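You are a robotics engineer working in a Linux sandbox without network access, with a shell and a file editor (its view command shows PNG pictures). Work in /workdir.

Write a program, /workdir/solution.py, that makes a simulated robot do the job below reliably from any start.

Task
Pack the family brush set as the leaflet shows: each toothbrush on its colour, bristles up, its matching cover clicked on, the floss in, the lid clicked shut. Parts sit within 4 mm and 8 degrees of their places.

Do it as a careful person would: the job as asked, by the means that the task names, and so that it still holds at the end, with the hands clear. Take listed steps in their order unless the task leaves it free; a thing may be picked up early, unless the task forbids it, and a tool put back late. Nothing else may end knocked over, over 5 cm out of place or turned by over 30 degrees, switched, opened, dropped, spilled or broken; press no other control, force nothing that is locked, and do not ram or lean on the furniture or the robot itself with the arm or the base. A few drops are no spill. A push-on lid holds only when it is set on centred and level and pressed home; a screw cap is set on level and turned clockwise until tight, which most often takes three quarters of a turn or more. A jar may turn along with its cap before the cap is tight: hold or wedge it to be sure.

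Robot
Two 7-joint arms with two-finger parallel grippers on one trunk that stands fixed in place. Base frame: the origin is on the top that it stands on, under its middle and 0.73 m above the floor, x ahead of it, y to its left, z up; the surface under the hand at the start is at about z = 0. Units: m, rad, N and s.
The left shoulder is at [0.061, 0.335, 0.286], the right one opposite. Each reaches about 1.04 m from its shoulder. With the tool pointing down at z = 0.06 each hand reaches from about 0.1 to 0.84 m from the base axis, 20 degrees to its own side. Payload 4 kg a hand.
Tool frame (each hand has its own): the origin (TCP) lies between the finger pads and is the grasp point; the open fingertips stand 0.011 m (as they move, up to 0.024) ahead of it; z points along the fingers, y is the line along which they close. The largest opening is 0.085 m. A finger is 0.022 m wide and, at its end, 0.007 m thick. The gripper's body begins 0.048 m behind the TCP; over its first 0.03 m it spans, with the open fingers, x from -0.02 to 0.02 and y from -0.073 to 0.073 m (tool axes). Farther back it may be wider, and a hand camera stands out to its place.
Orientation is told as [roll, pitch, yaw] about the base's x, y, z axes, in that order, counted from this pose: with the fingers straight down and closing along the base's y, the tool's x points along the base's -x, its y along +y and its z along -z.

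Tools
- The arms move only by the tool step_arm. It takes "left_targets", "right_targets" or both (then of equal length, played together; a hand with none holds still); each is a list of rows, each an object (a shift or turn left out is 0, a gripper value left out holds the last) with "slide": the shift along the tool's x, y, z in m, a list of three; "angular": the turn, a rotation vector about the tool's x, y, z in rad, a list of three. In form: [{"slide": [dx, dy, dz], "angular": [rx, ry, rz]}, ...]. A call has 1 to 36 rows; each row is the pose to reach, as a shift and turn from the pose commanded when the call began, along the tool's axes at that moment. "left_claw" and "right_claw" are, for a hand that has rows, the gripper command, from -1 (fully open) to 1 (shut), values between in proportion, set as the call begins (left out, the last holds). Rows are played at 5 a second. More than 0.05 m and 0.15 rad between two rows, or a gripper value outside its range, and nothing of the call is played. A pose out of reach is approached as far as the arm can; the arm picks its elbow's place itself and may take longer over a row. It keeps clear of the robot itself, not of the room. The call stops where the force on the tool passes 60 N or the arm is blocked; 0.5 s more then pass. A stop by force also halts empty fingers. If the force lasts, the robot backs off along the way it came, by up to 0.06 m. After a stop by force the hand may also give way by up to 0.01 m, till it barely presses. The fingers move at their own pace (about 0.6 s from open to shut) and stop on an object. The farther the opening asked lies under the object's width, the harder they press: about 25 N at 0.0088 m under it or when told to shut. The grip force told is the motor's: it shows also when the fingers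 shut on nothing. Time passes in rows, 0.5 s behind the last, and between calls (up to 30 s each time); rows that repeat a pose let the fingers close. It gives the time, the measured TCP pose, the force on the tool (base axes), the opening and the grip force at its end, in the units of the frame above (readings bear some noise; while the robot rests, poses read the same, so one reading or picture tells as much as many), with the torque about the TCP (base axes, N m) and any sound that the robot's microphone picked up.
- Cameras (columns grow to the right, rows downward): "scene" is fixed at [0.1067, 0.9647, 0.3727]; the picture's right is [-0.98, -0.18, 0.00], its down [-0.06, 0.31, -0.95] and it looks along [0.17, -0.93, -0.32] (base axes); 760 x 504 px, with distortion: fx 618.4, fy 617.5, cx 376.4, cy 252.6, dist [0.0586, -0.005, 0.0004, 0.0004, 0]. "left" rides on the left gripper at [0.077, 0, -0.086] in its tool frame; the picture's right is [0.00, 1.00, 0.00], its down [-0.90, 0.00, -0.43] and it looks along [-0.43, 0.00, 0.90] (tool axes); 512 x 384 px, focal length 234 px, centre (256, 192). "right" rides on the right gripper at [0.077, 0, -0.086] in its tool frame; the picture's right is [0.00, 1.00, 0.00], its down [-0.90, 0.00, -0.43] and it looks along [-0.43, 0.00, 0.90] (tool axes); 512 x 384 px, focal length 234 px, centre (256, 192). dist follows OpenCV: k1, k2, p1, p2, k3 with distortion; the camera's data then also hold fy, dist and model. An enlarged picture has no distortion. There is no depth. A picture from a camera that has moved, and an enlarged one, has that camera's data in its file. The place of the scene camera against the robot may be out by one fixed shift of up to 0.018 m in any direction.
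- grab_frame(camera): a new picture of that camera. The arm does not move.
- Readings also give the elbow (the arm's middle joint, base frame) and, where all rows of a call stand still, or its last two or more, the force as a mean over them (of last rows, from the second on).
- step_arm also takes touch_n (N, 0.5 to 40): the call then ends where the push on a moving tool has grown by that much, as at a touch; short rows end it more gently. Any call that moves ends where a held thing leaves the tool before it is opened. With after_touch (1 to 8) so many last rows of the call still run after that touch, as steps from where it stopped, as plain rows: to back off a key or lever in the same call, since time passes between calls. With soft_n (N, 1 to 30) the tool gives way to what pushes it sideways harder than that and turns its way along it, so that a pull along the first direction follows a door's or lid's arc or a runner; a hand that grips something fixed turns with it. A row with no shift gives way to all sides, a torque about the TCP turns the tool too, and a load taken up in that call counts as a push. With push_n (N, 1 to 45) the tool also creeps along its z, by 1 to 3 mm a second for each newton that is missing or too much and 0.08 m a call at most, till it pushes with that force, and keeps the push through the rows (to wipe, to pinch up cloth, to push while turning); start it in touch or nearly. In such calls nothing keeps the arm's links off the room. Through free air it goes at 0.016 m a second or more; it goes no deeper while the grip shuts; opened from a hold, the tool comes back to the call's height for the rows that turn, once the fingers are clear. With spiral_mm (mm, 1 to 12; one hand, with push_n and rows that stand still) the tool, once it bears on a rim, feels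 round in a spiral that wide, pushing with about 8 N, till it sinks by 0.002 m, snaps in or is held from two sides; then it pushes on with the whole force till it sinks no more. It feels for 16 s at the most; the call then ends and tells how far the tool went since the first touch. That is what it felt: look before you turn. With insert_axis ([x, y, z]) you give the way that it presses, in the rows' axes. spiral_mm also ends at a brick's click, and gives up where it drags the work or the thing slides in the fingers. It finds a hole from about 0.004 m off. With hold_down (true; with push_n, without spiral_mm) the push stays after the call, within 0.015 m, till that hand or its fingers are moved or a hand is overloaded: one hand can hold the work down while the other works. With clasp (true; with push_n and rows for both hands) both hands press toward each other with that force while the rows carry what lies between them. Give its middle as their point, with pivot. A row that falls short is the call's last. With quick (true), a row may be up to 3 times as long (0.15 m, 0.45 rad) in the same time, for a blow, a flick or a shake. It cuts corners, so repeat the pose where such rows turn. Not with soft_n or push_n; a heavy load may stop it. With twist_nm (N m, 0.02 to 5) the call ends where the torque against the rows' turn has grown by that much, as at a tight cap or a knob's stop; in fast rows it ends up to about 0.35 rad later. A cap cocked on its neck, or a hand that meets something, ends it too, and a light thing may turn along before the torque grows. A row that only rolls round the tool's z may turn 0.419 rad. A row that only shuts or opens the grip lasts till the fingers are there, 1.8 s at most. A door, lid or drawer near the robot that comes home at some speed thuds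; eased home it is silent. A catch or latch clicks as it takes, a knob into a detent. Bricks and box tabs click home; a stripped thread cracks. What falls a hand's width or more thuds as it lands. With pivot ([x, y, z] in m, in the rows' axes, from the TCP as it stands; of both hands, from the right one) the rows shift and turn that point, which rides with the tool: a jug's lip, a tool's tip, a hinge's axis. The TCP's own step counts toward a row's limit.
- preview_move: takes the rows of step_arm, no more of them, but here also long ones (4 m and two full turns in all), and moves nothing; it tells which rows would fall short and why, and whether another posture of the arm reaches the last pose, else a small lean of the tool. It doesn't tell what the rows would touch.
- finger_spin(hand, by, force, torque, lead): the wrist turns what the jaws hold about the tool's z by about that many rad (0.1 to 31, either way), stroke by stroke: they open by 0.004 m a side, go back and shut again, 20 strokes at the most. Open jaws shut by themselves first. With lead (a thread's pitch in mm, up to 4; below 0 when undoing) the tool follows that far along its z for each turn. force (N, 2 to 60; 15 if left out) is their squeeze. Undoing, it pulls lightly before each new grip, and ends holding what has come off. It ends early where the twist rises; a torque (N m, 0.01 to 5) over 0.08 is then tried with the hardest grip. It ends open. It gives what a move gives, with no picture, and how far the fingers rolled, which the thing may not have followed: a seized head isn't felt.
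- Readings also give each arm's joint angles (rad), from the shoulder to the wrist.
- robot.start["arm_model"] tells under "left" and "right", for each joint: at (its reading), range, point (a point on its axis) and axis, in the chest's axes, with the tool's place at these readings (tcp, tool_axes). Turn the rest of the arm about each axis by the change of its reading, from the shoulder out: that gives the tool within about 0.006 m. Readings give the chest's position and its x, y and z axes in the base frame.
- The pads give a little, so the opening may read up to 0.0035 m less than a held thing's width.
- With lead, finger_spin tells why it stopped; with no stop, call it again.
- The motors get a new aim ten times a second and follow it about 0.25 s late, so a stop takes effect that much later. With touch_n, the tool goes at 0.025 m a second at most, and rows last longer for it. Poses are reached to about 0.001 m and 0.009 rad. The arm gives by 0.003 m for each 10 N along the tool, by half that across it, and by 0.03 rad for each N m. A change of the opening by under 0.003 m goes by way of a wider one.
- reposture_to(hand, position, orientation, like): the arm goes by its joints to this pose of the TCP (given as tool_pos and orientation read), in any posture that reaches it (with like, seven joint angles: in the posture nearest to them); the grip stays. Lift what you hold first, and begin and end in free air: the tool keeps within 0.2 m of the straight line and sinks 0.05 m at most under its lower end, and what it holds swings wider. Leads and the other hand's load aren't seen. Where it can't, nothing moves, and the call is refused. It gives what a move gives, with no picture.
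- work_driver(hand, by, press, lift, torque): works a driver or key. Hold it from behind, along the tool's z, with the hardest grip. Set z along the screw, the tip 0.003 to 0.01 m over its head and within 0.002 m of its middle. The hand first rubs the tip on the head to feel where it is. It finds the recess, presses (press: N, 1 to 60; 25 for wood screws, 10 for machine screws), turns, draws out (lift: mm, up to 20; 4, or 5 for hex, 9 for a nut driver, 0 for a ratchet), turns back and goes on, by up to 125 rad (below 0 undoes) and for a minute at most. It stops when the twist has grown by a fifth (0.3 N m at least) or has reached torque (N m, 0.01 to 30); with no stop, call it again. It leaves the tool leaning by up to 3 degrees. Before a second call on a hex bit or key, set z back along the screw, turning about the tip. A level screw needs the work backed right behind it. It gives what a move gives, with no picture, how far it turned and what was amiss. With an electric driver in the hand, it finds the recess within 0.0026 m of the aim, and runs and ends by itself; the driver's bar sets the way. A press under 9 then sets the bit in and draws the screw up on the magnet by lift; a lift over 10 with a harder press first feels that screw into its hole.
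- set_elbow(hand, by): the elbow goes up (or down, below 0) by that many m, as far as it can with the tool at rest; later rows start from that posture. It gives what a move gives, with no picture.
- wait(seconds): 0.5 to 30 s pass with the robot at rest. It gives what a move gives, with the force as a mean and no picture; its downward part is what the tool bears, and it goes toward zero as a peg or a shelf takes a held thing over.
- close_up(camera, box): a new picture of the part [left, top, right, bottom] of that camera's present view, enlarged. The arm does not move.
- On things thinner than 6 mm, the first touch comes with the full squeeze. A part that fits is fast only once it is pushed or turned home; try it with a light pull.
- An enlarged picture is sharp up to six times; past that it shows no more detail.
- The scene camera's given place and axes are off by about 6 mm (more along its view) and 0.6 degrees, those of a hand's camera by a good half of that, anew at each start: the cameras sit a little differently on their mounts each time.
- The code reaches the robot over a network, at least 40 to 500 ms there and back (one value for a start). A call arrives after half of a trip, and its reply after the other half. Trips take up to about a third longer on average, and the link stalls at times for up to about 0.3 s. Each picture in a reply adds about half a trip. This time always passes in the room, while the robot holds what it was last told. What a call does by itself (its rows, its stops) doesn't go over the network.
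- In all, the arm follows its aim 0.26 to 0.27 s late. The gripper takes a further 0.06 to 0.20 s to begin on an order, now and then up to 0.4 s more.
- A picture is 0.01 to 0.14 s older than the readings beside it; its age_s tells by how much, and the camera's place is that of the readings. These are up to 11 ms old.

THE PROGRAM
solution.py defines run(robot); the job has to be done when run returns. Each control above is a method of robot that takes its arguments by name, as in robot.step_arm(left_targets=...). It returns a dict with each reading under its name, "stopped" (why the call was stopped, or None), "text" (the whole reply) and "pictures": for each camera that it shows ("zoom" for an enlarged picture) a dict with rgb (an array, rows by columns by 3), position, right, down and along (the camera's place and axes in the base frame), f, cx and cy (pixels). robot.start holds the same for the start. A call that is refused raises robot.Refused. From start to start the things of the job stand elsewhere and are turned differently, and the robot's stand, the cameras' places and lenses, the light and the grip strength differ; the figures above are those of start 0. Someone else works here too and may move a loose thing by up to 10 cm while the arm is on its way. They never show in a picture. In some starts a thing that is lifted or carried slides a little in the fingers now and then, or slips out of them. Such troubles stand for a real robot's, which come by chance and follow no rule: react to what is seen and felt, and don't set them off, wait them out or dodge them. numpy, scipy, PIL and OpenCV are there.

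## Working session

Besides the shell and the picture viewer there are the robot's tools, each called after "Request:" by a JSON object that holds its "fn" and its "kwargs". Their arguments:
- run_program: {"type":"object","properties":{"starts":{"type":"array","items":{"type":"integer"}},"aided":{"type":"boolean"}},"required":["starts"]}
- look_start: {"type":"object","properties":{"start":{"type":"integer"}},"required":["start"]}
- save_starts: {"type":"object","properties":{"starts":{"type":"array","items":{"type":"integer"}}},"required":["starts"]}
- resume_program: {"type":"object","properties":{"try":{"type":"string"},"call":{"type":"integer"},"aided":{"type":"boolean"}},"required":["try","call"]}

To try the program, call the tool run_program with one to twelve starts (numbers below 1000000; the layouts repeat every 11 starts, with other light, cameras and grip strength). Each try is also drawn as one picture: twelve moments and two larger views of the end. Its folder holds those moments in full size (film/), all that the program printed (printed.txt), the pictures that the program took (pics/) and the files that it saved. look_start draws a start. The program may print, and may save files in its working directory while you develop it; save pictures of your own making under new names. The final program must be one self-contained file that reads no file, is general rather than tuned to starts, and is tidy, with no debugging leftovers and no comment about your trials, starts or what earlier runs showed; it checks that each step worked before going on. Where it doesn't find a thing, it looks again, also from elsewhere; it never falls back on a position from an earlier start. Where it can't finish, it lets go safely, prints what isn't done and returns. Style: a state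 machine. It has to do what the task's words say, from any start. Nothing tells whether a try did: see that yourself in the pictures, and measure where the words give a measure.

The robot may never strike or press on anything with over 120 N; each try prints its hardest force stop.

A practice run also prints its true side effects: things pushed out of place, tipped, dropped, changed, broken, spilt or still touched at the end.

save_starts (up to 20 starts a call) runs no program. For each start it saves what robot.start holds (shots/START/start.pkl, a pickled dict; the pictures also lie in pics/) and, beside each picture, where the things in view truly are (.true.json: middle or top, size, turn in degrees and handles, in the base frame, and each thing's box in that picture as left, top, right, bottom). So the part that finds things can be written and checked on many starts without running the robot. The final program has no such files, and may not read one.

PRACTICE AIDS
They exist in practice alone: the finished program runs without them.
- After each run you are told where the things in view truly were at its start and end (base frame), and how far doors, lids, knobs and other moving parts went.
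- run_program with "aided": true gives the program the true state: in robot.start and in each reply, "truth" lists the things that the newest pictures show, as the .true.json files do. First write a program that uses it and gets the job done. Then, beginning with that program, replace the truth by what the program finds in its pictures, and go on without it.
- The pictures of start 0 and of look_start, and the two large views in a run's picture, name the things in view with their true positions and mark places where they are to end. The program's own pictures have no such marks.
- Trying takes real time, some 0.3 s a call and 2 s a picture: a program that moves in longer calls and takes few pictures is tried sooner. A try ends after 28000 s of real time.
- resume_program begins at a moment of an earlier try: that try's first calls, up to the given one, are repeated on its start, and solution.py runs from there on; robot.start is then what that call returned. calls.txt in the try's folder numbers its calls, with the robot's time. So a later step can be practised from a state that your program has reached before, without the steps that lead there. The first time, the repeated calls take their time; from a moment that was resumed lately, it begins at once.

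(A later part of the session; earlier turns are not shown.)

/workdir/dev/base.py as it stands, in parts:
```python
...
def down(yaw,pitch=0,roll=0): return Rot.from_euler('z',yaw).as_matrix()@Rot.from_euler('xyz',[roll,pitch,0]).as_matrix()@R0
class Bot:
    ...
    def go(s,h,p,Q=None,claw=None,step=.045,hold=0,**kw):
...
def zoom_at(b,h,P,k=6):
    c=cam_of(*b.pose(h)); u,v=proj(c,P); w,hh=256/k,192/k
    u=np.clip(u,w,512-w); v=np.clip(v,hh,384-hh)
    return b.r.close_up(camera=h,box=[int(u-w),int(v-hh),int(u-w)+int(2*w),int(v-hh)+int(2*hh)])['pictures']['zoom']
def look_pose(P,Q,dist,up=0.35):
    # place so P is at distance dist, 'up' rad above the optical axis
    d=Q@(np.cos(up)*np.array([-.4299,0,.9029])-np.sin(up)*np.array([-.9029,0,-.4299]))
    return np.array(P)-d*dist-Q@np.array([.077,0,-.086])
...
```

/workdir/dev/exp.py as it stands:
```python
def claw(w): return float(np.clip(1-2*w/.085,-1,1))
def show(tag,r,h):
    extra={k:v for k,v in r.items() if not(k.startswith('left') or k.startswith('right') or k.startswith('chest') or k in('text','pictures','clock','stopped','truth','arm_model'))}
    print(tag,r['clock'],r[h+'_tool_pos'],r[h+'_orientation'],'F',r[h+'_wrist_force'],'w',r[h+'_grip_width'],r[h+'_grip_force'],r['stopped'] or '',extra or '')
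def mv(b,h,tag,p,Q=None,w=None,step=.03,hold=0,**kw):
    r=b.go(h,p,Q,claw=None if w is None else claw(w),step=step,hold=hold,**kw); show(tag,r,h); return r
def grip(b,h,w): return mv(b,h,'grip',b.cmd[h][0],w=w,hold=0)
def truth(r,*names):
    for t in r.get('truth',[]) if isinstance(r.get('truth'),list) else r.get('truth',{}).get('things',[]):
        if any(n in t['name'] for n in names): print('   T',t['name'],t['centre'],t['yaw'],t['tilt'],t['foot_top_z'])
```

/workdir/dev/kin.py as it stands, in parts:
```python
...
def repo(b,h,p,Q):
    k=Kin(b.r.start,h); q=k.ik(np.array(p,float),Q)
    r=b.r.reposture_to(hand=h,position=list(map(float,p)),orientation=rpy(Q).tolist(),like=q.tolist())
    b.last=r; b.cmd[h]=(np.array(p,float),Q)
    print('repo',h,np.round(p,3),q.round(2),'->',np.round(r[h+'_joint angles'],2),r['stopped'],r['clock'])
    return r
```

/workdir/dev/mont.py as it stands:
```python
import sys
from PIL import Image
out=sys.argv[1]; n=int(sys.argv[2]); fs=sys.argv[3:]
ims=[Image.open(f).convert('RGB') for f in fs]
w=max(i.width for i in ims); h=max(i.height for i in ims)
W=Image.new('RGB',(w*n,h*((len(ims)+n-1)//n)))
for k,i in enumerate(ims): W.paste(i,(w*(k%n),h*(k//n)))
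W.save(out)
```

Request:
{"fn": "run_program", "kwargs": {"starts": [0], "aided": true}}

```text
start 0: the program ran to its end; ended at 144 s after 77 calls; force stops 0; side effects: none; picture: runs/005_start0/film.png
truly, at the start (base frame, m): blue toothbrush middle [0.265, 0.429, 0.026], turned -90.0 degrees; pink toothbrush middle [0.365, 0.429, 0.026], turned -90.0 degrees; green toothbrush middle [0.215, 0.429, 0.026], turned -90.0 degrees; orange toothbrush middle [0.315, 0.429, 0.026], turned -90.0 degrees; floss dispenser middle [0.433, 0.367, 0.019], turned -70.0 degrees; blue head cover middle [0.149, 0.122, 0.01], turned 140.0 degrees; pink head cover middle [0.456, 0.17, 0.015], turned 127.0 degrees; green head cover middle [0.417, 0.235, 0.017], turned 87.0 degrees; orange head cover middle [0.164, 0.023, 0.015], turned 177.0 degrees; brush case lid middle [0.345, -0.161, 0.032], turned 28.0 degrees; brush case middle [0.275, 0.17, 0.019], turned -90.0 degrees; brush set board middle [0.31, 0.17, 0.012], turned -90.0 degrees; brush set leaflet middle [0.606, 0.216, 0.133], turned -87.0 degrees
truly, at the end (base frame, m): blue toothbrush middle [0.265, 0.429, 0.026], turned -90.0 degrees; pink toothbrush middle [0.309, 0.17, 0.026], turned -90.0 degrees; green toothbrush middle [0.215, 0.429, 0.026], turned -90.0 degrees; orange toothbrush middle [0.315, 0.429, 0.026], turned -90.0 degrees; floss dispenser middle [0.473, 0.369, 0.009], turned -71.0 degrees; blue head cover middle [0.149, 0.122, 0.01], turned 140.0 degrees; pink head cover middle [0.456, 0.17, 0.015], turned 127.0 degrees; green head cover middle [0.392, 0.295, 0.017], turned 87.0 degrees; orange head cover middle [0.164, 0.023, 0.015], turned 177.0 degrees;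 brush case lid middle [0.345, -0.161, 0.032], turned 28.0 degrees; brush case middle [0.276, 0.169, 0.019], turned -90.0 degrees; brush set board middle [0.31, 0.17, 0.012], turned -90.0 degrees; brush set leaflet middle [0.606, 0.216, 0.133], turned -87.0 degrees
7] [-0.005, 0.005, 1.571] F [-1.3, 3.0, 28.8] w 0.0 15.0  
lower 76.7 [0.3088, 0.0948, 0.0547] [-0.005, 0.005, 1.571] F [-3.3, 3.6, 35.7] w 0.0 15.5  
lower 78.1 [0.3089, 0.0947, 0.0547] [-0.005, 0.005, 1.569] F [-3.9, 4.3, 40.0] w 0.0 15.2  
lower 79.5 [0.3089, 0.0946, 0.0546] [-0.005, 0.005, 1.569] F [-5.0, 5.4, 44.8] w 0.0 15.1  
lower 81.2 [0.3089, 0.0946, 0.0548] [-0.005, 0.005, 1.569] F [-2.1, 3.1, 26.7] w 0.0 15.4  
grip 83.2 [0.309, 0.0947, 0.0549] [0.0, 0.004, 1.569] F [-0.1, 0.0, -0.4] w 0.0261 0.1  
up 84.4 [0.3076, 0.095, 0.1001] [-0.002, 0.005, 1.571] F [0.2, 0.2, 0.4] w 0.0261 0.1  
   T pink toothbrush [0.309, 0.17, 0.026] -90.0 0 [0.02, 0.031]
   T green head cover [0.392, 0.295, 0.017] 87.0 0 [0.01, 0.024]
above 88.5 [0.4335, 0.368, 0.0999] [0.005, 0.003, 1.92] F [1.0, -1.0, 0.8] w 0.0498 0.0  
down 90.6 [0.4327, 0.3677, 0.0399] [0.004, 0.003, 1.92] F [-0.6, 0.6, -0.6] w 0.0498 0.0  
grip 92.5 [0.4328, 0.3676, 0.04] [0.004, 0.003, 1.92] F [0.4, 0.7, -0.8] w 0.0281 24.3  
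lift 93.8 [0.4327, 0.3672, 0.0802] [0.004, 0.003, 1.92] F [0.1, 0.6, -0.6] w 0.0281 24.8  
carry 96.4 [0.3296, 0.1699, 0.08] [0.0, 0.002, 1.569] F [0.3, 0.7, 0.0] w 0.0281 24.9  
carry 98.3 [0.2526, 0.1693, 0.0743] [0.004, 0.169, 1.569] F [-0.4, -0.3, 0.4] w 0.0281 25.0  
   T floss dispenser [0.253, 0.165, 0.054] -90.0 9 [0.041, 0.067]
back 101.0 [0.3691, 0.2999, 0.0939] [0.0, -0.086, 1.572] F [0.4, 0.0, -0.2] w 0.0281 24.7  
back 102.8 [0.473, 0.3658, 0.0989] [-0.026, -0.08, 1.921] F [-0.7, 0.3, -0.3] w 0.0281 24.5  
down 104.4 [0.4721, 0.3685, 0.059] [-0.026, -0.08, 1.92] F [0.0, -0.7, 0.0] w 0.0281 24.6  
grip 105.6 [0.4721, 0.3684, 0.0591] [-0.028, -0.08, 1.92] F [-0.8, -0.6, -0.3] w 0.0499 0.0  
up 107.8 [0.4384, 0.4379, 0.2272] [-0.03, -0.079, 1.92] F [-0.3, 0.6, 0.2] w 0.0499 0.1  
repo right [0.178 0.157 0.202] [ 1.21  0.95 -0.03  0.83 -0.17  1.88 -0.37] -> [ 1.19  0.96 -0.08  0.82 -0.14  1.88 -0.39] None 117.5
look 119.2 [0.1789, 0.1569, 0.1021] [0.0, -0.554, -2.269] F [-0.1, 0.6, 0.9] w 0.0854 0.0  
repo right [0.12  0.087 0.202] [1.78 0.2  0.07 2.2  0.86 0.52 1.59] -> [1.72 0.2  0.   2.2  0.89 0.53 1.55] None 127.7
look 129.8 [0.1204, 0.0866, 0.1016] [0.0, -0.552, 0.874] F [0.7, 0.0, 0.3] w 0.0854 0.1  
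repo right [0.187 0.09  0.2  ] [ 0.79  0.43 -0.11  1.89 -0.71  0.95 -1.12] -> [ 0.8   0.43 -0.09  1.89 -0.71  0.95 -1.12] None 140.6
look 142.3 [0.1879, 0.09, 0.0998] [0.002, -0.599, 2.444] F [-0.1, 0.6, -0.3] w 0.0854 0.1  
it found no way there; nothing moved
```

```bash
cd /workdir; head -34 runs/005_start0/printed.txt | cut -c1-170; L=($(ls runs/005_start0/pics/*.png | grep -v 000_)); echo ${L[@]} | sed 's/runs.005_start0.pics.//g'; python3 dev/mont.py /tmp/m.png 4 ${L[@]:0:8} ${L[@]: -4}
```

```text
repo right [ 0.3  -0.02  0.2 ] [ 0.91  0.32  0.    1.85 -0.    0.98 -2.48] -> [ 0.92  0.32  0.02  1.85 -0.01  0.97 -2.47] None 14.4
repo left [0.365 0.439 0.2  ] [-0.35  0.18  0.    2.05 -0.    0.92  1.92] -> [-0.39  0.18 -0.05  2.04  0.01  0.92  1.91] None 30.8
above 32.6 [0.3655, 0.4395, 0.0998] [-0.003, 0.003, 1.573] F [-0.6, -0.5, 0.8] w 0.0298 0.0  
down 35.2 [0.365, 0.4393, 0.0413] [-0.005, 0.003, 1.573] F [0.1, -0.6, 0.0] w 0.0298 0.1  
grip 36.6 [0.3647, 0.4391, 0.0411] [-0.005, 0.003, 1.573] F [-0.2, 0.0, -0.3] w 0.0118 25.2  
lift 37.8 [0.3644, 0.4399, 0.0706] [0.0, 0.003, 1.571] F [-0.6, -0.5, -1.1] w 0.0118 24.2  
carry 40.6 [0.3078, 0.1804, 0.0698] [0.0, 0.003, 1.571] F [0.6, -0.4, -0.9] w 0.0118 23.9  
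   T pink toothbrush [0.308, 0.171, 0.054] -90.0 0 [0.049, 0.06]
lower 43.6 [0.3077, 0.1799, 0.0455] [0.0, 0.003, 1.572] F [-0.4, 0.1, -0.2] w 0.0118 24.9  
lower 45.0 [0.3079, 0.1802, 0.0445] [0.0, 0.003, 1.572] F [-0.4, -0.8, 0.5] w 0.0118 24.6  
lower 46.3 [0.3076, 0.1802, 0.0419] [0.0, 0.003, 1.572] F [-0.9, -0.2, 0.1] w 0.0118 24.8  
lower 47.7 [0.3076, 0.1801, 0.0412] [0.0, 0.003, 1.572] F [0.7, 0.5, 0.8] w 0.0118 25.2  
lower 49.1 [0.3076, 0.18, 0.0412] [0.0, 0.003, 1.572] F [-0.4, 1.1, 3.5] w 0.0118 24.7  
lower 50.4 [0.3076, 0.18, 0.0412] [0.0, 0.003, 1.571] F [-0.1, -1.1, 6.6] w 0.0118 25.0  
lower 51.8 [0.3077, 0.18, 0.0412] [0.0, 0.003, 1.572] F [-0.1, 0.0, 0.7] w 0.0118 24.4  
grip 53.0 [0.3076, 0.18, 0.0411] [0.0, 0.003, 1.572] F [-0.9, 0.3, -0.4] w 0.0223 0.0  
up 54.2 [0.3077, 0.1801, 0.0998] [-0.002, 0.003, 1.572] F [0.4, -0.9, -0.3] w 0.0223 0.0  
   T pink toothbrush [0.308, 0.17, 0.026] -90.0 0 [0.02, 0.031]
above 57.3 [0.4163, 0.2354, 0.0999] [0.005, 0.002, 1.522] F [-0.1, 0.1, 0.0] w 0.0399 0.0  
down 59.4 [0.4176, 0.2356, 0.0361] [0.005, 0.002, 1.522] F [0.4, -0.2, -0.4] w 0.0399 0.0  
grip 60.7 [0.4175, 0.2355, 0.0363] [-0.005, 0.0, 1.522] F [0.4, -0.5, 0.4] w 0.0 20.5  
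lift 62.1 [0.4166, 0.2349, 0.0701] [-0.005, 0.0, 1.522] F [-0.4, 0.2, 0.1] w 0.0 20.1  
carry 64.3 [0.307, 0.0949, 0.0698] [-0.002, 0.004, 1.569] F [0.0, -0.1, 0.6] w 0.0 19.7  
   T green head cover [0.392, 0.295, 0.017] 87.0 0 [0.01, 0.024]
lower 66.8 [0.3079, 0.0959, 0.0567] [-0.002, 0.004, 1.569] F [0.3, 0.0, -0.7] w 0.0 20.5  
lower 68.2 [0.3082, 0.0954, 0.0549] [-0.002, 0.004, 1.569] F [0.0, 0.3, 5.2] w 0.0 15.0  
lower 69.6 [0.3082, 0.0954, 0.0548] [-0.002, 0.002, 1.569] F [-1.3, 1.2, 10.2] w 0.0 15.2  
lower 71.0 [0.3083, 0.0953, 0.0548] [-0.002, 0.004, 1.569] F [-2.1, 1.4, 15.3] w 0.0 15.1  
lower 72.4 [0.3085, 0.0952, 0.0547] [-0.002, 0.004, 1.569] F [-2.5, 2.8, 20.7] w 0.0 15.0  
lower 73.8 [0.3086, 0.095, 0.0547] [-0.002, 0.004, 1.571] F [-3.1, 3.9, 24.6] w 0.0 15.0  
lower 75.2 [0.3087, 0.0949, 0.0547] [-0.005, 0.005, 1.571] F [-1.3, 3.0, 28.8] w 0.0 15.0  
lower 76.7 [0.3088, 0.0948, 0.0547] [-0.005, 0.005, 1.571] F [-3.3, 3.6, 35.7] w 0.0 15.5  
lower 78.1 [0.3089, 0.0947, 0.0547] [-0.005, 0.005, 1.569] F [-3.9, 4.3, 40.0] w 0.0 15.2  
lower 79.5 [0.3089, 0.0946, 0.0546] [-0.005, 0.005, 1.569] F [-5.0, 5.4, 44.8] w 0.0 15.1  
007_zoom.png 008_zoom.png 014_left.png 015_zoom.png 016_zoom.png 029_left.png 030_zoom.png 031_zoom.png 038_left.png 040_zoom.png 041_zoom.png 054_zoom.png 059_left.png 060_zoom.png 061_zoom.png 070_left.png 071_zoom.png 083_zoom.png 088_zoom.png 093_zoom.png
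```

View /tmp/m.png

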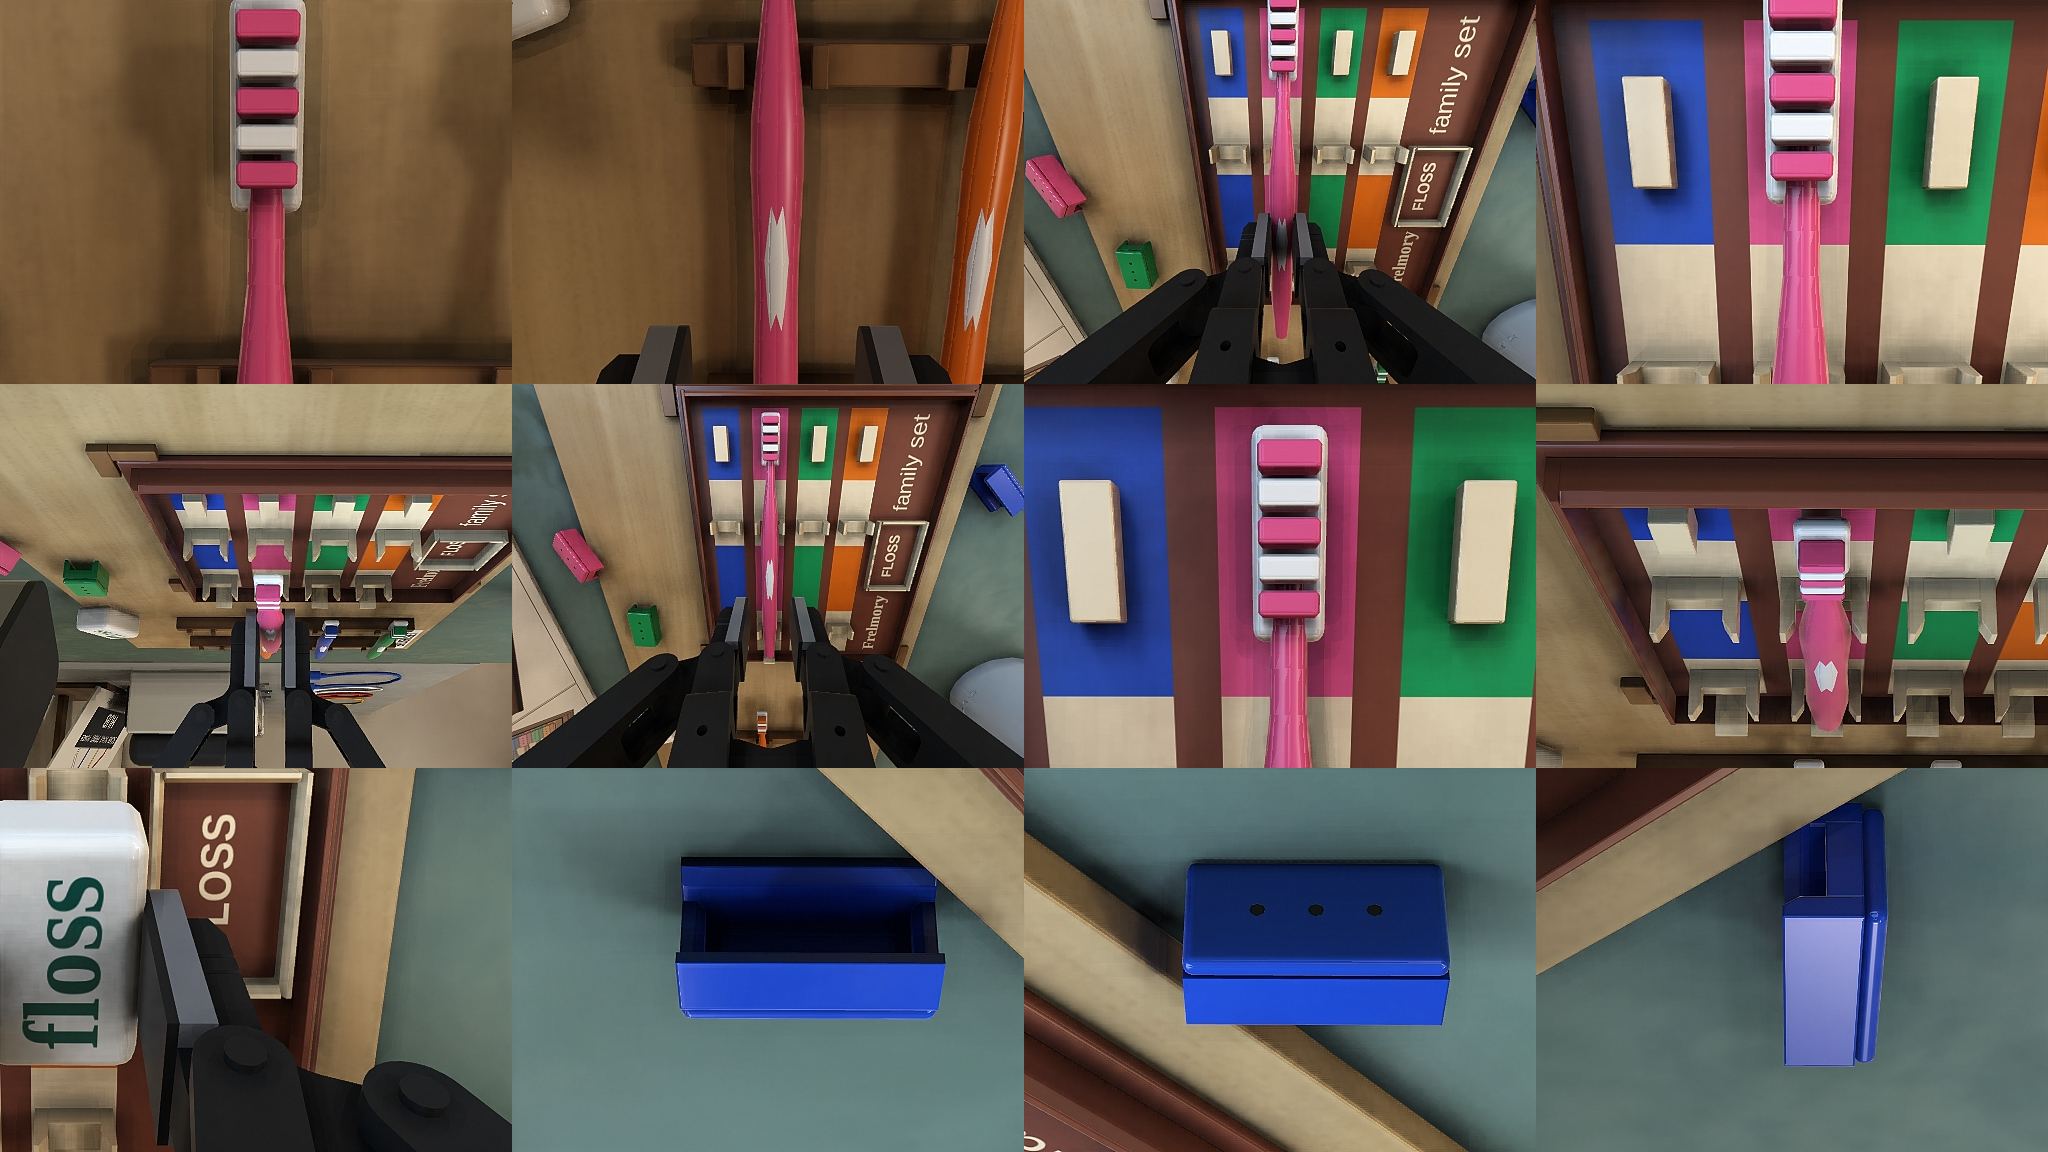

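```bash
cd /workdir; cat >> dev/exp.py <<'EOF'
def tr(b,h,name):
    r=b.r.grab_frame(camera=h)
    for t in r['truth'] if isinstance(r['truth'],list) else r['truth']['things']:
        if t['name']==name: print('   T',t['name'],t['centre'],t['yaw'],t['tilt'],t['foot_top_z']); return np.array(t['centre']),np.radians(t['yaw'])
def near(yaw,ref): return (yaw-ref+np.pi/2)%np.pi-np.pi/2+ref
EOF
cat dev/base.py dev/kin.py dev/exp.py > solution.py; cat >> solution.py <<'EOF'
def run(robot):
    b=Bot(robot); h='left'; H=np.pi/2
    Q=down(H)
    Qo=down(H,-.95); repo(b,'right',[0.30,-0.02,0.20],down(H)); b.go('right',[0.28,-0.03,0.10],Qo)
    repo(b,h,[.365,.434,.20],Q)
    mv(b,h,'above',[.365,.434,.10],w=.03,hold=1)
    mv(b,h,'down',[.365,.434,.041],step=.015,hold=1); grip(b,h,0)
    mv(b,h,'lift',[.365,.434,.07],step=.015)
    mv(b,h,'carry',[.3077,.175,.07],hold=1)
    robot.grab_frame(camera=h)
    mv(b,h,'lower',[.3077,.175,.041],step=.008,hold=1)
    grip(b,h,.022); mv(b,h,'up',[.3077,.175,.10])
    mv(b,h,'above',[.41,.26,.13],w=.04,hold=1)
    c,y=tr(b,h,'green head cover')
    mv(b,h,'above',[c[0],c[1],.09],down(near(y,H)),hold=1)
    c,y=tr(b,h,'green head cover')
    mv(b,h,'down',[c[0],c[1],.0375],step=.015,hold=1); grip(b,h,0)
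    mv(b,h,'lift',[c[0],c[1],.07],step=.015)
    mv(b,h,'carry',[.3077,.0953,.07],Q,hold=1)
    tr(b,h,'green head cover')
    zoom_at(b,h,[.3077,.0953,.05],3); zoom_at(b,'right',[.3077,.095,.04],4)
    for z in(.057,.054,.052,.050,.048,.046,.044,.042,.040): mv(b,h,'lower',[.3077,.0953,z],hold=2)
    zoom_at(b,'right',[.3077,.095,.03],6)
    mv(b,h,'lower',[.3077,.0953,.048],hold=2)
    grip(b,h,.026); mv(b,h,'up',[.3077,.0953,.10])
    tr(b,h,'green head cover')
    zoom_at(b,h,[.3077,.095,.03],5); zoom_at(b,'right',[.3077,.095,.03],6)
    # lid
    b.go('right',[.33,-.1,.2],down(H)); h='right'
    mv(b,'left','obs',[.33,.25,.12],Q)
    repo(b,h,[.345,-.161,.2],down(-1.08))
    c,y=tr(b,h,'brush case lid')
    Ql=down(near(y,-1.2),-.7); mv(b,h,'look',look_pose(c,Ql,.24,.2),Ql,hold=1); zoom_at(b,h,c+[0,0,.01],5);  zoom_at(b,h,c,1.5)
    Ql=down(near(y,-1.2)-H,-.7); mv(b,h,'look',look_pose(c,Ql,.24,.2),Ql,hold=1); zoom_at(b,h,c+[0,0,.01],4);  zoom_at(b,h,c,1.5)
    mv(b,h,'above',[c[0],c[1],.14],down(near(y,-1.2)),w=.04,hold=1)
    c,y=tr(b,h,'brush case lid')
    mv(b,h,'down',[c[0],c[1],.066],step=.015,hold=1); grip(b,h,0)
    mv(b,h,'lift',[c[0],c[1],.11],step=.015)
    mv(b,'left','obs',[.45,.42,.12],down(-2.3,-.8))
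    mv(b,h,'carry',[.275,.17,.11],down(-H),hold=1)
    tr(b,h,'brush case lid'); zoom_at(b,'left',[.34,.26,.04],3)
    for z in(.09,.085,.082,.080,.078,.076,.074,.072,.070,.068,.066,.064,.062): mv(b,h,'lower',[.275,.17,z],hold=2)
    zoom_at(b,'left',[.36,.27,.03],5)
    mv(b,h,'lower',[.275,.17,.072],hold=2)
    grip(b,h,.04); mv(b,h,'up',[.275,.17,.2])
    tr(b,h,'brush case lid');zoom_at(b,'left',[.36,.27,.03],5)
EOF
```

```text
(no output)
```

Request:
{"fn": "run_program", "kwargs": {"starts": [0], "aided": true}}

```text
start 0: the program ran to its end; ended at 138 s after 77 calls; force stops 0; side effects: none; picture: runs/006_start0/film.png
truly, at the start (base frame, m): blue toothbrush middle [0.265, 0.429, 0.026], turned -90.0 degrees; pink toothbrush middle [0.365, 0.429, 0.026], turned -90.0 degrees; green toothbrush middle [0.215, 0.429, 0.026], turned -90.0 degrees; orange toothbrush middle [0.315, 0.429, 0.026], turned -90.0 degrees; floss dispenser middle [0.433, 0.367, 0.019], turned -70.0 degrees; blue head cover middle [0.149, 0.122, 0.01], turned 140.0 degrees; pink head cover middle [0.456, 0.17, 0.015], turned 127.0 degrees; green head cover middle [0.417, 0.235, 0.017], turned 87.0 degrees; orange head cover middle [0.164, 0.023, 0.015], turned 177.0 degrees; brush case lid middle [0.345, -0.161, 0.032], turned 28.0 degrees; brush case middle [0.275, 0.17, 0.019], turned -90.0 degrees; brush set board middle [0.31, 0.17, 0.012], turned -90.0 degrees; brush set leaflet middle [0.606, 0.216, 0.133], turned -87.0 degrees
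truly, at the end (base frame, m): blue toothbrush middle [0.265, 0.429, 0.026], turned -90.0 degrees; pink toothbrush middle [0.308, 0.17, 0.026], turned -90.0 degrees; green toothbrush middle [0.215, 0.429, 0.026], turned -90.0 degrees; orange toothbrush middle [0.315, 0.429, 0.026], turned -90.0 degrees; floss dispenser middle [0.433, 0.367, 0.019], turned -70.0 degrees; blue head cover middle [0.149, 0.122, 0.01], turned 140.0 degrees; pink head cover middle [0.456, 0.17, 0.015], turned 127.0 degrees; green head cover middle [0.308, 0.096, 0.028], turned 90.0 degrees; orange head cover middle [0.164, 0.023, 0.015], turned 177.0 degrees; brush case lid middle [0.275, 0.17, 0.036], turned 90.0 degrees; brush case middle [0.275, 0.17, 0.019], turned -90.0 degrees; brush set board middle [0.31, 0.17, 0.012], turned -90.0 degrees; brush set leaflet middle [0.606, 0.216, 0.133], turned -87.0 degrees
 -0.161, 0.032] 28.0 0 [0.01, 0.053]
look 91.9 [0.4161, -0.1234, 0.1564] [0.002, -0.7, -2.655] F [0.3, 0.9, -1.3] w 0.0854 0.2  
look 96.0 [0.3826, -0.2318, 0.1564] [-0.003, -0.698, 2.065] F [-0.6, -1.2, 0.0] w 0.0854 0.0  
above 100.3 [0.3452, -0.1602, 0.1401] [-0.001, -0.002, -2.649] F [-0.1, -0.3, -0.7] w 0.0404 0.1  
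   T brush case lid [0.345, -0.161, 0.032] 28.0 0 [0.01, 0.053]
down 102.7 [0.3452, -0.1614, 0.0651] [-0.001, -0.003, -2.651] F [0.2, -0.7, 0.1] w 0.0404 0.0  
grip 104.1 [0.3453, -0.1614, 0.0653] [-0.001, -0.002, -2.651] F [0.9, 0.8, 0.2] w 0.0161 24.8  
lift 105.4 [0.3452, -0.1603, 0.1103] [-0.001, -0.002, -2.651] F [-0.6, -0.2, -1.6] w 0.0161 25.0  
obs 110.0 [0.45, 0.4206, 0.1198] [0.0, -0.803, -2.3] F [1.2, 0.0, -0.4] w 0.0266 0.0  
carry 113.4 [0.2759, 0.1701, 0.1099] [-0.002, 0.002, -1.571] F [-0.5, -0.6, -0.4] w 0.0161 25.1  
   T brush case lid [0.276, 0.17, 0.073] 90.0 0 [0.051, 0.095]
lower 115.6 [0.2752, 0.17, 0.0899] [-0.002, 0.002, -1.573] F [0.0, -0.2, -1.5] w 0.0161 24.9  
lower 116.9 [0.2757, 0.1705, 0.0854] [-0.002, 0.002, -1.573] F [-0.3, 0.5, -0.6] w 0.0161 24.7  
lower 118.4 [0.2757, 0.1706, 0.0819] [-0.002, 0.002, -1.573] F [-0.6, 0.4, 0.7] w 0.0161 24.7  
lower 119.8 [0.2755, 0.1704, 0.0798] [-0.002, 0.002, -1.573] F [-0.6, -0.1, -1.8] w 0.0161 24.9  
lower 121.2 [0.2755, 0.1704, 0.0775] [-0.002, 0.002, -1.573] F [0.3, 0.1, -1.4] w 0.0161 25.3  
lower 122.7 [0.2757, 0.1706, 0.0762] [-0.002, 0.002, -1.573] F [0.3, -0.5, -1.3] w 0.0161 24.7  
lower 124.0 [0.2756, 0.1705, 0.0739] [0.0, 0.0, -1.573] F [0.7, 1.1, 1.2] w 0.0161 24.9  
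lower 125.5 [0.2754, 0.1705, 0.0739] [0.0, 0.0, -1.573] F [0.6, 0.4, 3.0] w 0.0161 25.1  
lower 126.8 [0.2754, 0.1708, 0.0738] [0.0, 0.0, -1.573] F [-0.8, -0.6, 7.3] w 0.0161 24.9  
lower 128.4 [0.2754, 0.1708, 0.0737] [0.0, 0.0, -1.573] F [0.8, -0.9, 9.7] w 0.0161 25.6  
lower 129.8 [0.2754, 0.171, 0.0737] [0.0, 0.0, -1.573] F [-0.4, -1.2, 13.1] w 0.0161 25.1  
lower 131.1 [0.2752, 0.1706, 0.0728] [0.0, 0.002, -1.573] F [-0.1, -3.3, 15.1] w 0.0161 24.8  {'heard': 'snap'}
lower 132.5 [0.2753, 0.1707, 0.0728] [0.0, 0.002, -1.573] F [-0.9, -3.2, 18.2] w 0.0161 24.9  
lower 134.3 [0.2752, 0.1702, 0.0728] [0.0, 0.002, -1.571] F [-0.8, 0.6, 3.1] w 0.0161 24.7  
grip 135.7 [0.2754, 0.1698, 0.0718] [0.0, 0.002, -1.571] F [0.2, 0.3, 0.1] w 0.0405 0.0  
up 137.5 [0.275, 0.1693, 0.1998] [0.0, 0.002, -1.571] F [0.7, 1.6, 0.4] w 0.0405 0.1  
   T brush case lid [0.275, 0.17, 0.036] 90.0 0 [0.014, 0.057]
```

```bash
cd /workdir; R=$(ls -d runs/* | tail -1); cat $R/printed.txt | cut -c1-170 | sed -n '9,200p'; L=($(ls $R/pics/*.png | grep -v 000_)); echo ${L[@]} | sed 's/runs.[0-9]*_start0.pics.//g'; python3 dev/mont.py /tmp/m.png 4 $(ls $R/pics/*zoom.png) $(ls $R/pics/*right.png | tail -2)  $(ls $R/pics/*left.png | sed -n '2p;5p')
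```

```text
grip 44.0 [0.3073, 0.1748, 0.0413] [-0.004, 0.0, 1.573] F [0.1, -0.4, 0.1] w 0.0217 0.1  
up 45.2 [0.307, 0.1749, 0.0997] [-0.005, 0.002, 1.573] F [-1.0, 0.4, -0.7] w 0.0217 0.1  
above 47.2 [0.4099, 0.2607, 0.1308] [-0.004, 0.002, 1.573] F [0.0, 0.1, -0.6] w 0.04 0.0  
   T green head cover [0.417, 0.235, 0.017] 87.0 0 [0.01, 0.024]
above 48.9 [0.4166, 0.2348, 0.0902] [-0.004, 0.0, 1.52] F [-0.3, 0.2, -0.9] w 0.04 0.1  
   T green head cover [0.417, 0.235, 0.017] 87.0 0 [0.01, 0.024]
down 51.2 [0.4172, 0.2343, 0.0376] [-0.004, 0.0, 1.52] F [0.3, 0.5, -1.4] w 0.04 0.0  
grip 52.6 [0.4174, 0.2345, 0.0376] [-0.004, 0.0, 1.52] F [-0.2, -0.8, -0.3] w 0.0187 25.2  
lift 53.9 [0.4169, 0.2357, 0.0698] [-0.004, 0.0, 1.52] F [-0.8, 0.3, -0.5] w 0.0187 24.7  
carry 56.1 [0.3081, 0.0954, 0.0697] [0.0, 0.0, 1.572] F [0.3, 0.5, -0.9] w 0.0187 24.3  
   T green head cover [0.308, 0.096, 0.049] 90.0 0 [0.042, 0.056]
lower 58.6 [0.3076, 0.0959, 0.0569] [0.0, 0.0, 1.572] F [0.3, -0.4, -0.2] w 0.0187 25.0  
lower 60.0 [0.3075, 0.0957, 0.0536] [0.0, 0.0, 1.572] F [0.1, -0.1, 0.7] w 0.0187 25.0  
lower 61.3 [0.3077, 0.0958, 0.0514] [0.0, 0.0, 1.572] F [0.2, -0.3, -0.7] w 0.0187 25.1  
lower 62.7 [0.308, 0.0953, 0.0503] [0.0, 0.0, 1.572] F [-0.6, 0.1, 0.0] w 0.0187 24.8  
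lower 64.2 [0.3081, 0.0952, 0.0484] [0.0, 0.002, 1.572] F [0.5, 0.2, 0.5] w 0.0187 24.8  
lower 65.5 [0.3082, 0.0952, 0.0483] [0.0, 0.0, 1.572] F [-0.7, 0.0, 5.2] w 0.0187 24.8  
lower 67.0 [0.3084, 0.0952, 0.0481] [-0.002, 0.002, 1.572] F [-0.9, 0.0, 9.3] w 0.0187 25.5  
lower 68.4 [0.3089, 0.0953, 0.0479] [-0.002, 0.002, 1.572] F [-1.5, 0.2, 14.6] w 0.0187 24.5  
lower 69.7 [0.309, 0.0949, 0.0478] [-0.004, 0.002, 1.573] F [-0.3, 2.0, 19.8] w 0.0187 24.5  
lower 71.5 [0.308, 0.0955, 0.0485] [0.0, 0.0, 1.573] F [0.4, 0.2, 1.3] w 0.0187 24.9  
grip 72.7 [0.308, 0.0955, 0.0484] [0.0, 0.0, 1.573] F [1.0, -0.2, -0.3] w 0.0264 0.1  
up 73.9 [0.3087, 0.0964, 0.1003] [0.0, 0.001, 1.573] F [0.7, -1.0, -0.3] w 0.0261 0.0  
   T green head cover [0.308, 0.096, 0.028] 90.0 0 [0.021, 0.035]
obs 79.8 [0.3294, 0.2504, 0.1205] [0.0, 0.004, 1.573] F [0.1, 0.3, 0.5] w 0.0266 0.0  
repo right [ 0.345 -0.161  0.2  ] [ 0.53  0.19  0.    2.03 -0.    0.92  1.53] -> [ 0.47  0.19 -0.07  2.02  0.01  0.92  1.52] None 87.9
   T brush case lid [0.345, -0.161, 0.032] 28.0 0 [0.01, 0.053]
look 91.9 [0.4161, -0.1234, 0.1564] [0.002, -0.7, -2.655] F [0.3, 0.9, -1.3] w 0.0854 0.2  
look 96.0 [0.3826, -0.2318, 0.1564] [-0.003, -0.698, 2.065] F [-0.6, -1.2, 0.0] w 0.0854 0.0  
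above 100.3 [0.3452, -0.1602, 0.1401] [-0.001, -0.002, -2.649] F [-0.1, -0.3, -0.7] w 0.0404 0.1  
   T brush case lid [0.345, -0.161, 0.032] 28.0 0 [0.01, 0.053]
down 102.7 [0.3452, -0.1614, 0.0651] [-0.001, -0.003, -2.651] F [0.2, -0.7, 0.1] w 0.0404 0.0  
grip 104.1 [0.3453, -0.1614, 0.0653] [-0.001, -0.002, -2.651] F [0.9, 0.8, 0.2] w 0.0161 24.8  
lift 105.4 [0.3452, -0.1603, 0.1103] [-0.001, -0.002, -2.651] F [-0.6, -0.2, -1.6] w 0.0161 25.0  
obs 110.0 [0.45, 0.4206, 0.1198] [0.0, -0.803, -2.3] F [1.2, 0.0, -0.4] w 0.0266 0.0  
carry 113.4 [0.2759, 0.1701, 0.1099] [-0.002, 0.002, -1.571] F [-0.5, -0.6, -0.4] w 0.0161 25.1  
   T brush case lid [0.276, 0.17, 0.073] 90.0 0 [0.051, 0.095]
lower 115.6 [0.2752, 0.17, 0.0899] [-0.002, 0.002, -1.573] F [0.0, -0.2, -1.5] w 0.0161 24.9  
lower 116.9 [0.2757, 0.1705, 0.0854] [-0.002, 0.002, -1.573] F [-0.3, 0.5, -0.6] w 0.0161 24.7  
lower 118.4 [0.2757, 0.1706, 0.0819] [-0.002, 0.002, -1.573] F [-0.6, 0.4, 0.7] w 0.0161 24.7  
lower 119.8 [0.2755, 0.1704, 0.0798] [-0.002, 0.002, -1.573] F [-0.6, -0.1, -1.8] w 0.0161 24.9  
lower 121.2 [0.2755, 0.1704, 0.0775] [-0.002, 0.002, -1.573] F [0.3, 0.1, -1.4] w 0.0161 25.3  
lower 122.7 [0.2757, 0.1706, 0.0762] [-0.002, 0.002, -1.573] F [0.3, -0.5, -1.3] w 0.0161 24.7  
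lower 124.0 [0.2756, 0.1705, 0.0739] [0.0, 0.0, -1.573] F [0.7, 1.1, 1.2] w 0.0161 24.9  
lower 125.5 [0.2754, 0.1705, 0.0739] [0.0, 0.0, -1.573] F [0.6, 0.4, 3.0] w 0.0161 25.1  
lower 126.8 [0.2754, 0.1708, 0.0738] [0.0, 0.0, -1.573] F [-0.8, -0.6, 7.3] w 0.0161 24.9  
lower 128.4 [0.2754, 0.1708, 0.0737] [0.0, 0.0, -1.573] F [0.8, -0.9, 9.7] w 0.0161 25.6  
lower 129.8 [0.2754, 0.171, 0.0737] [0.0, 0.0, -1.573] F [-0.4, -1.2, 13.1] w 0.0161 25.1  
lower 131.1 [0.2752, 0.1706, 0.0728] [0.0, 0.002, -1.573] F [-0.1, -3.3, 15.1] w 0.0161 24.8  {'heard': 'snap'}
lower 132.5 [0.2753, 0.1707, 0.0728] [0.0, 0.002, -1.573] F [-0.9, -3.2, 18.2] w 0.0161 24.9  
lower 134.3 [0.2752, 0.1702, 0.0728] [0.0, 0.002, -1.571] F [-0.8, 0.6, 3.1] w 0.0161 24.7  
grip 135.7 [0.2754, 0.1698, 0.0718] [0.0, 0.002, -1.571] F [0.2, 0.3, 0.1] w 0.0405 0.0  
up 137.5 [0.275, 0.1693, 0.1998] [0.0, 0.002, -1.571] F [0.7, 1.6, 0.4] w 0.0405 0.1  
   T brush case lid [0.275, 0.17, 0.036] 90.0 0 [0.014, 0.057]
012_left.png 018_left.png 020_left.png 027_left.png 028_zoom.png 029_zoom.png 041_zoom.png 046_left.png 047_zoom.png 048_zoom.png 054_right.png 056_zoom.png 057_zoom.png 060_zoom.png 061_zoom.png 063_right.png 071_right.png 072_zoom.png 089_zoom.png 093_right.png 094_zoom.png
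```

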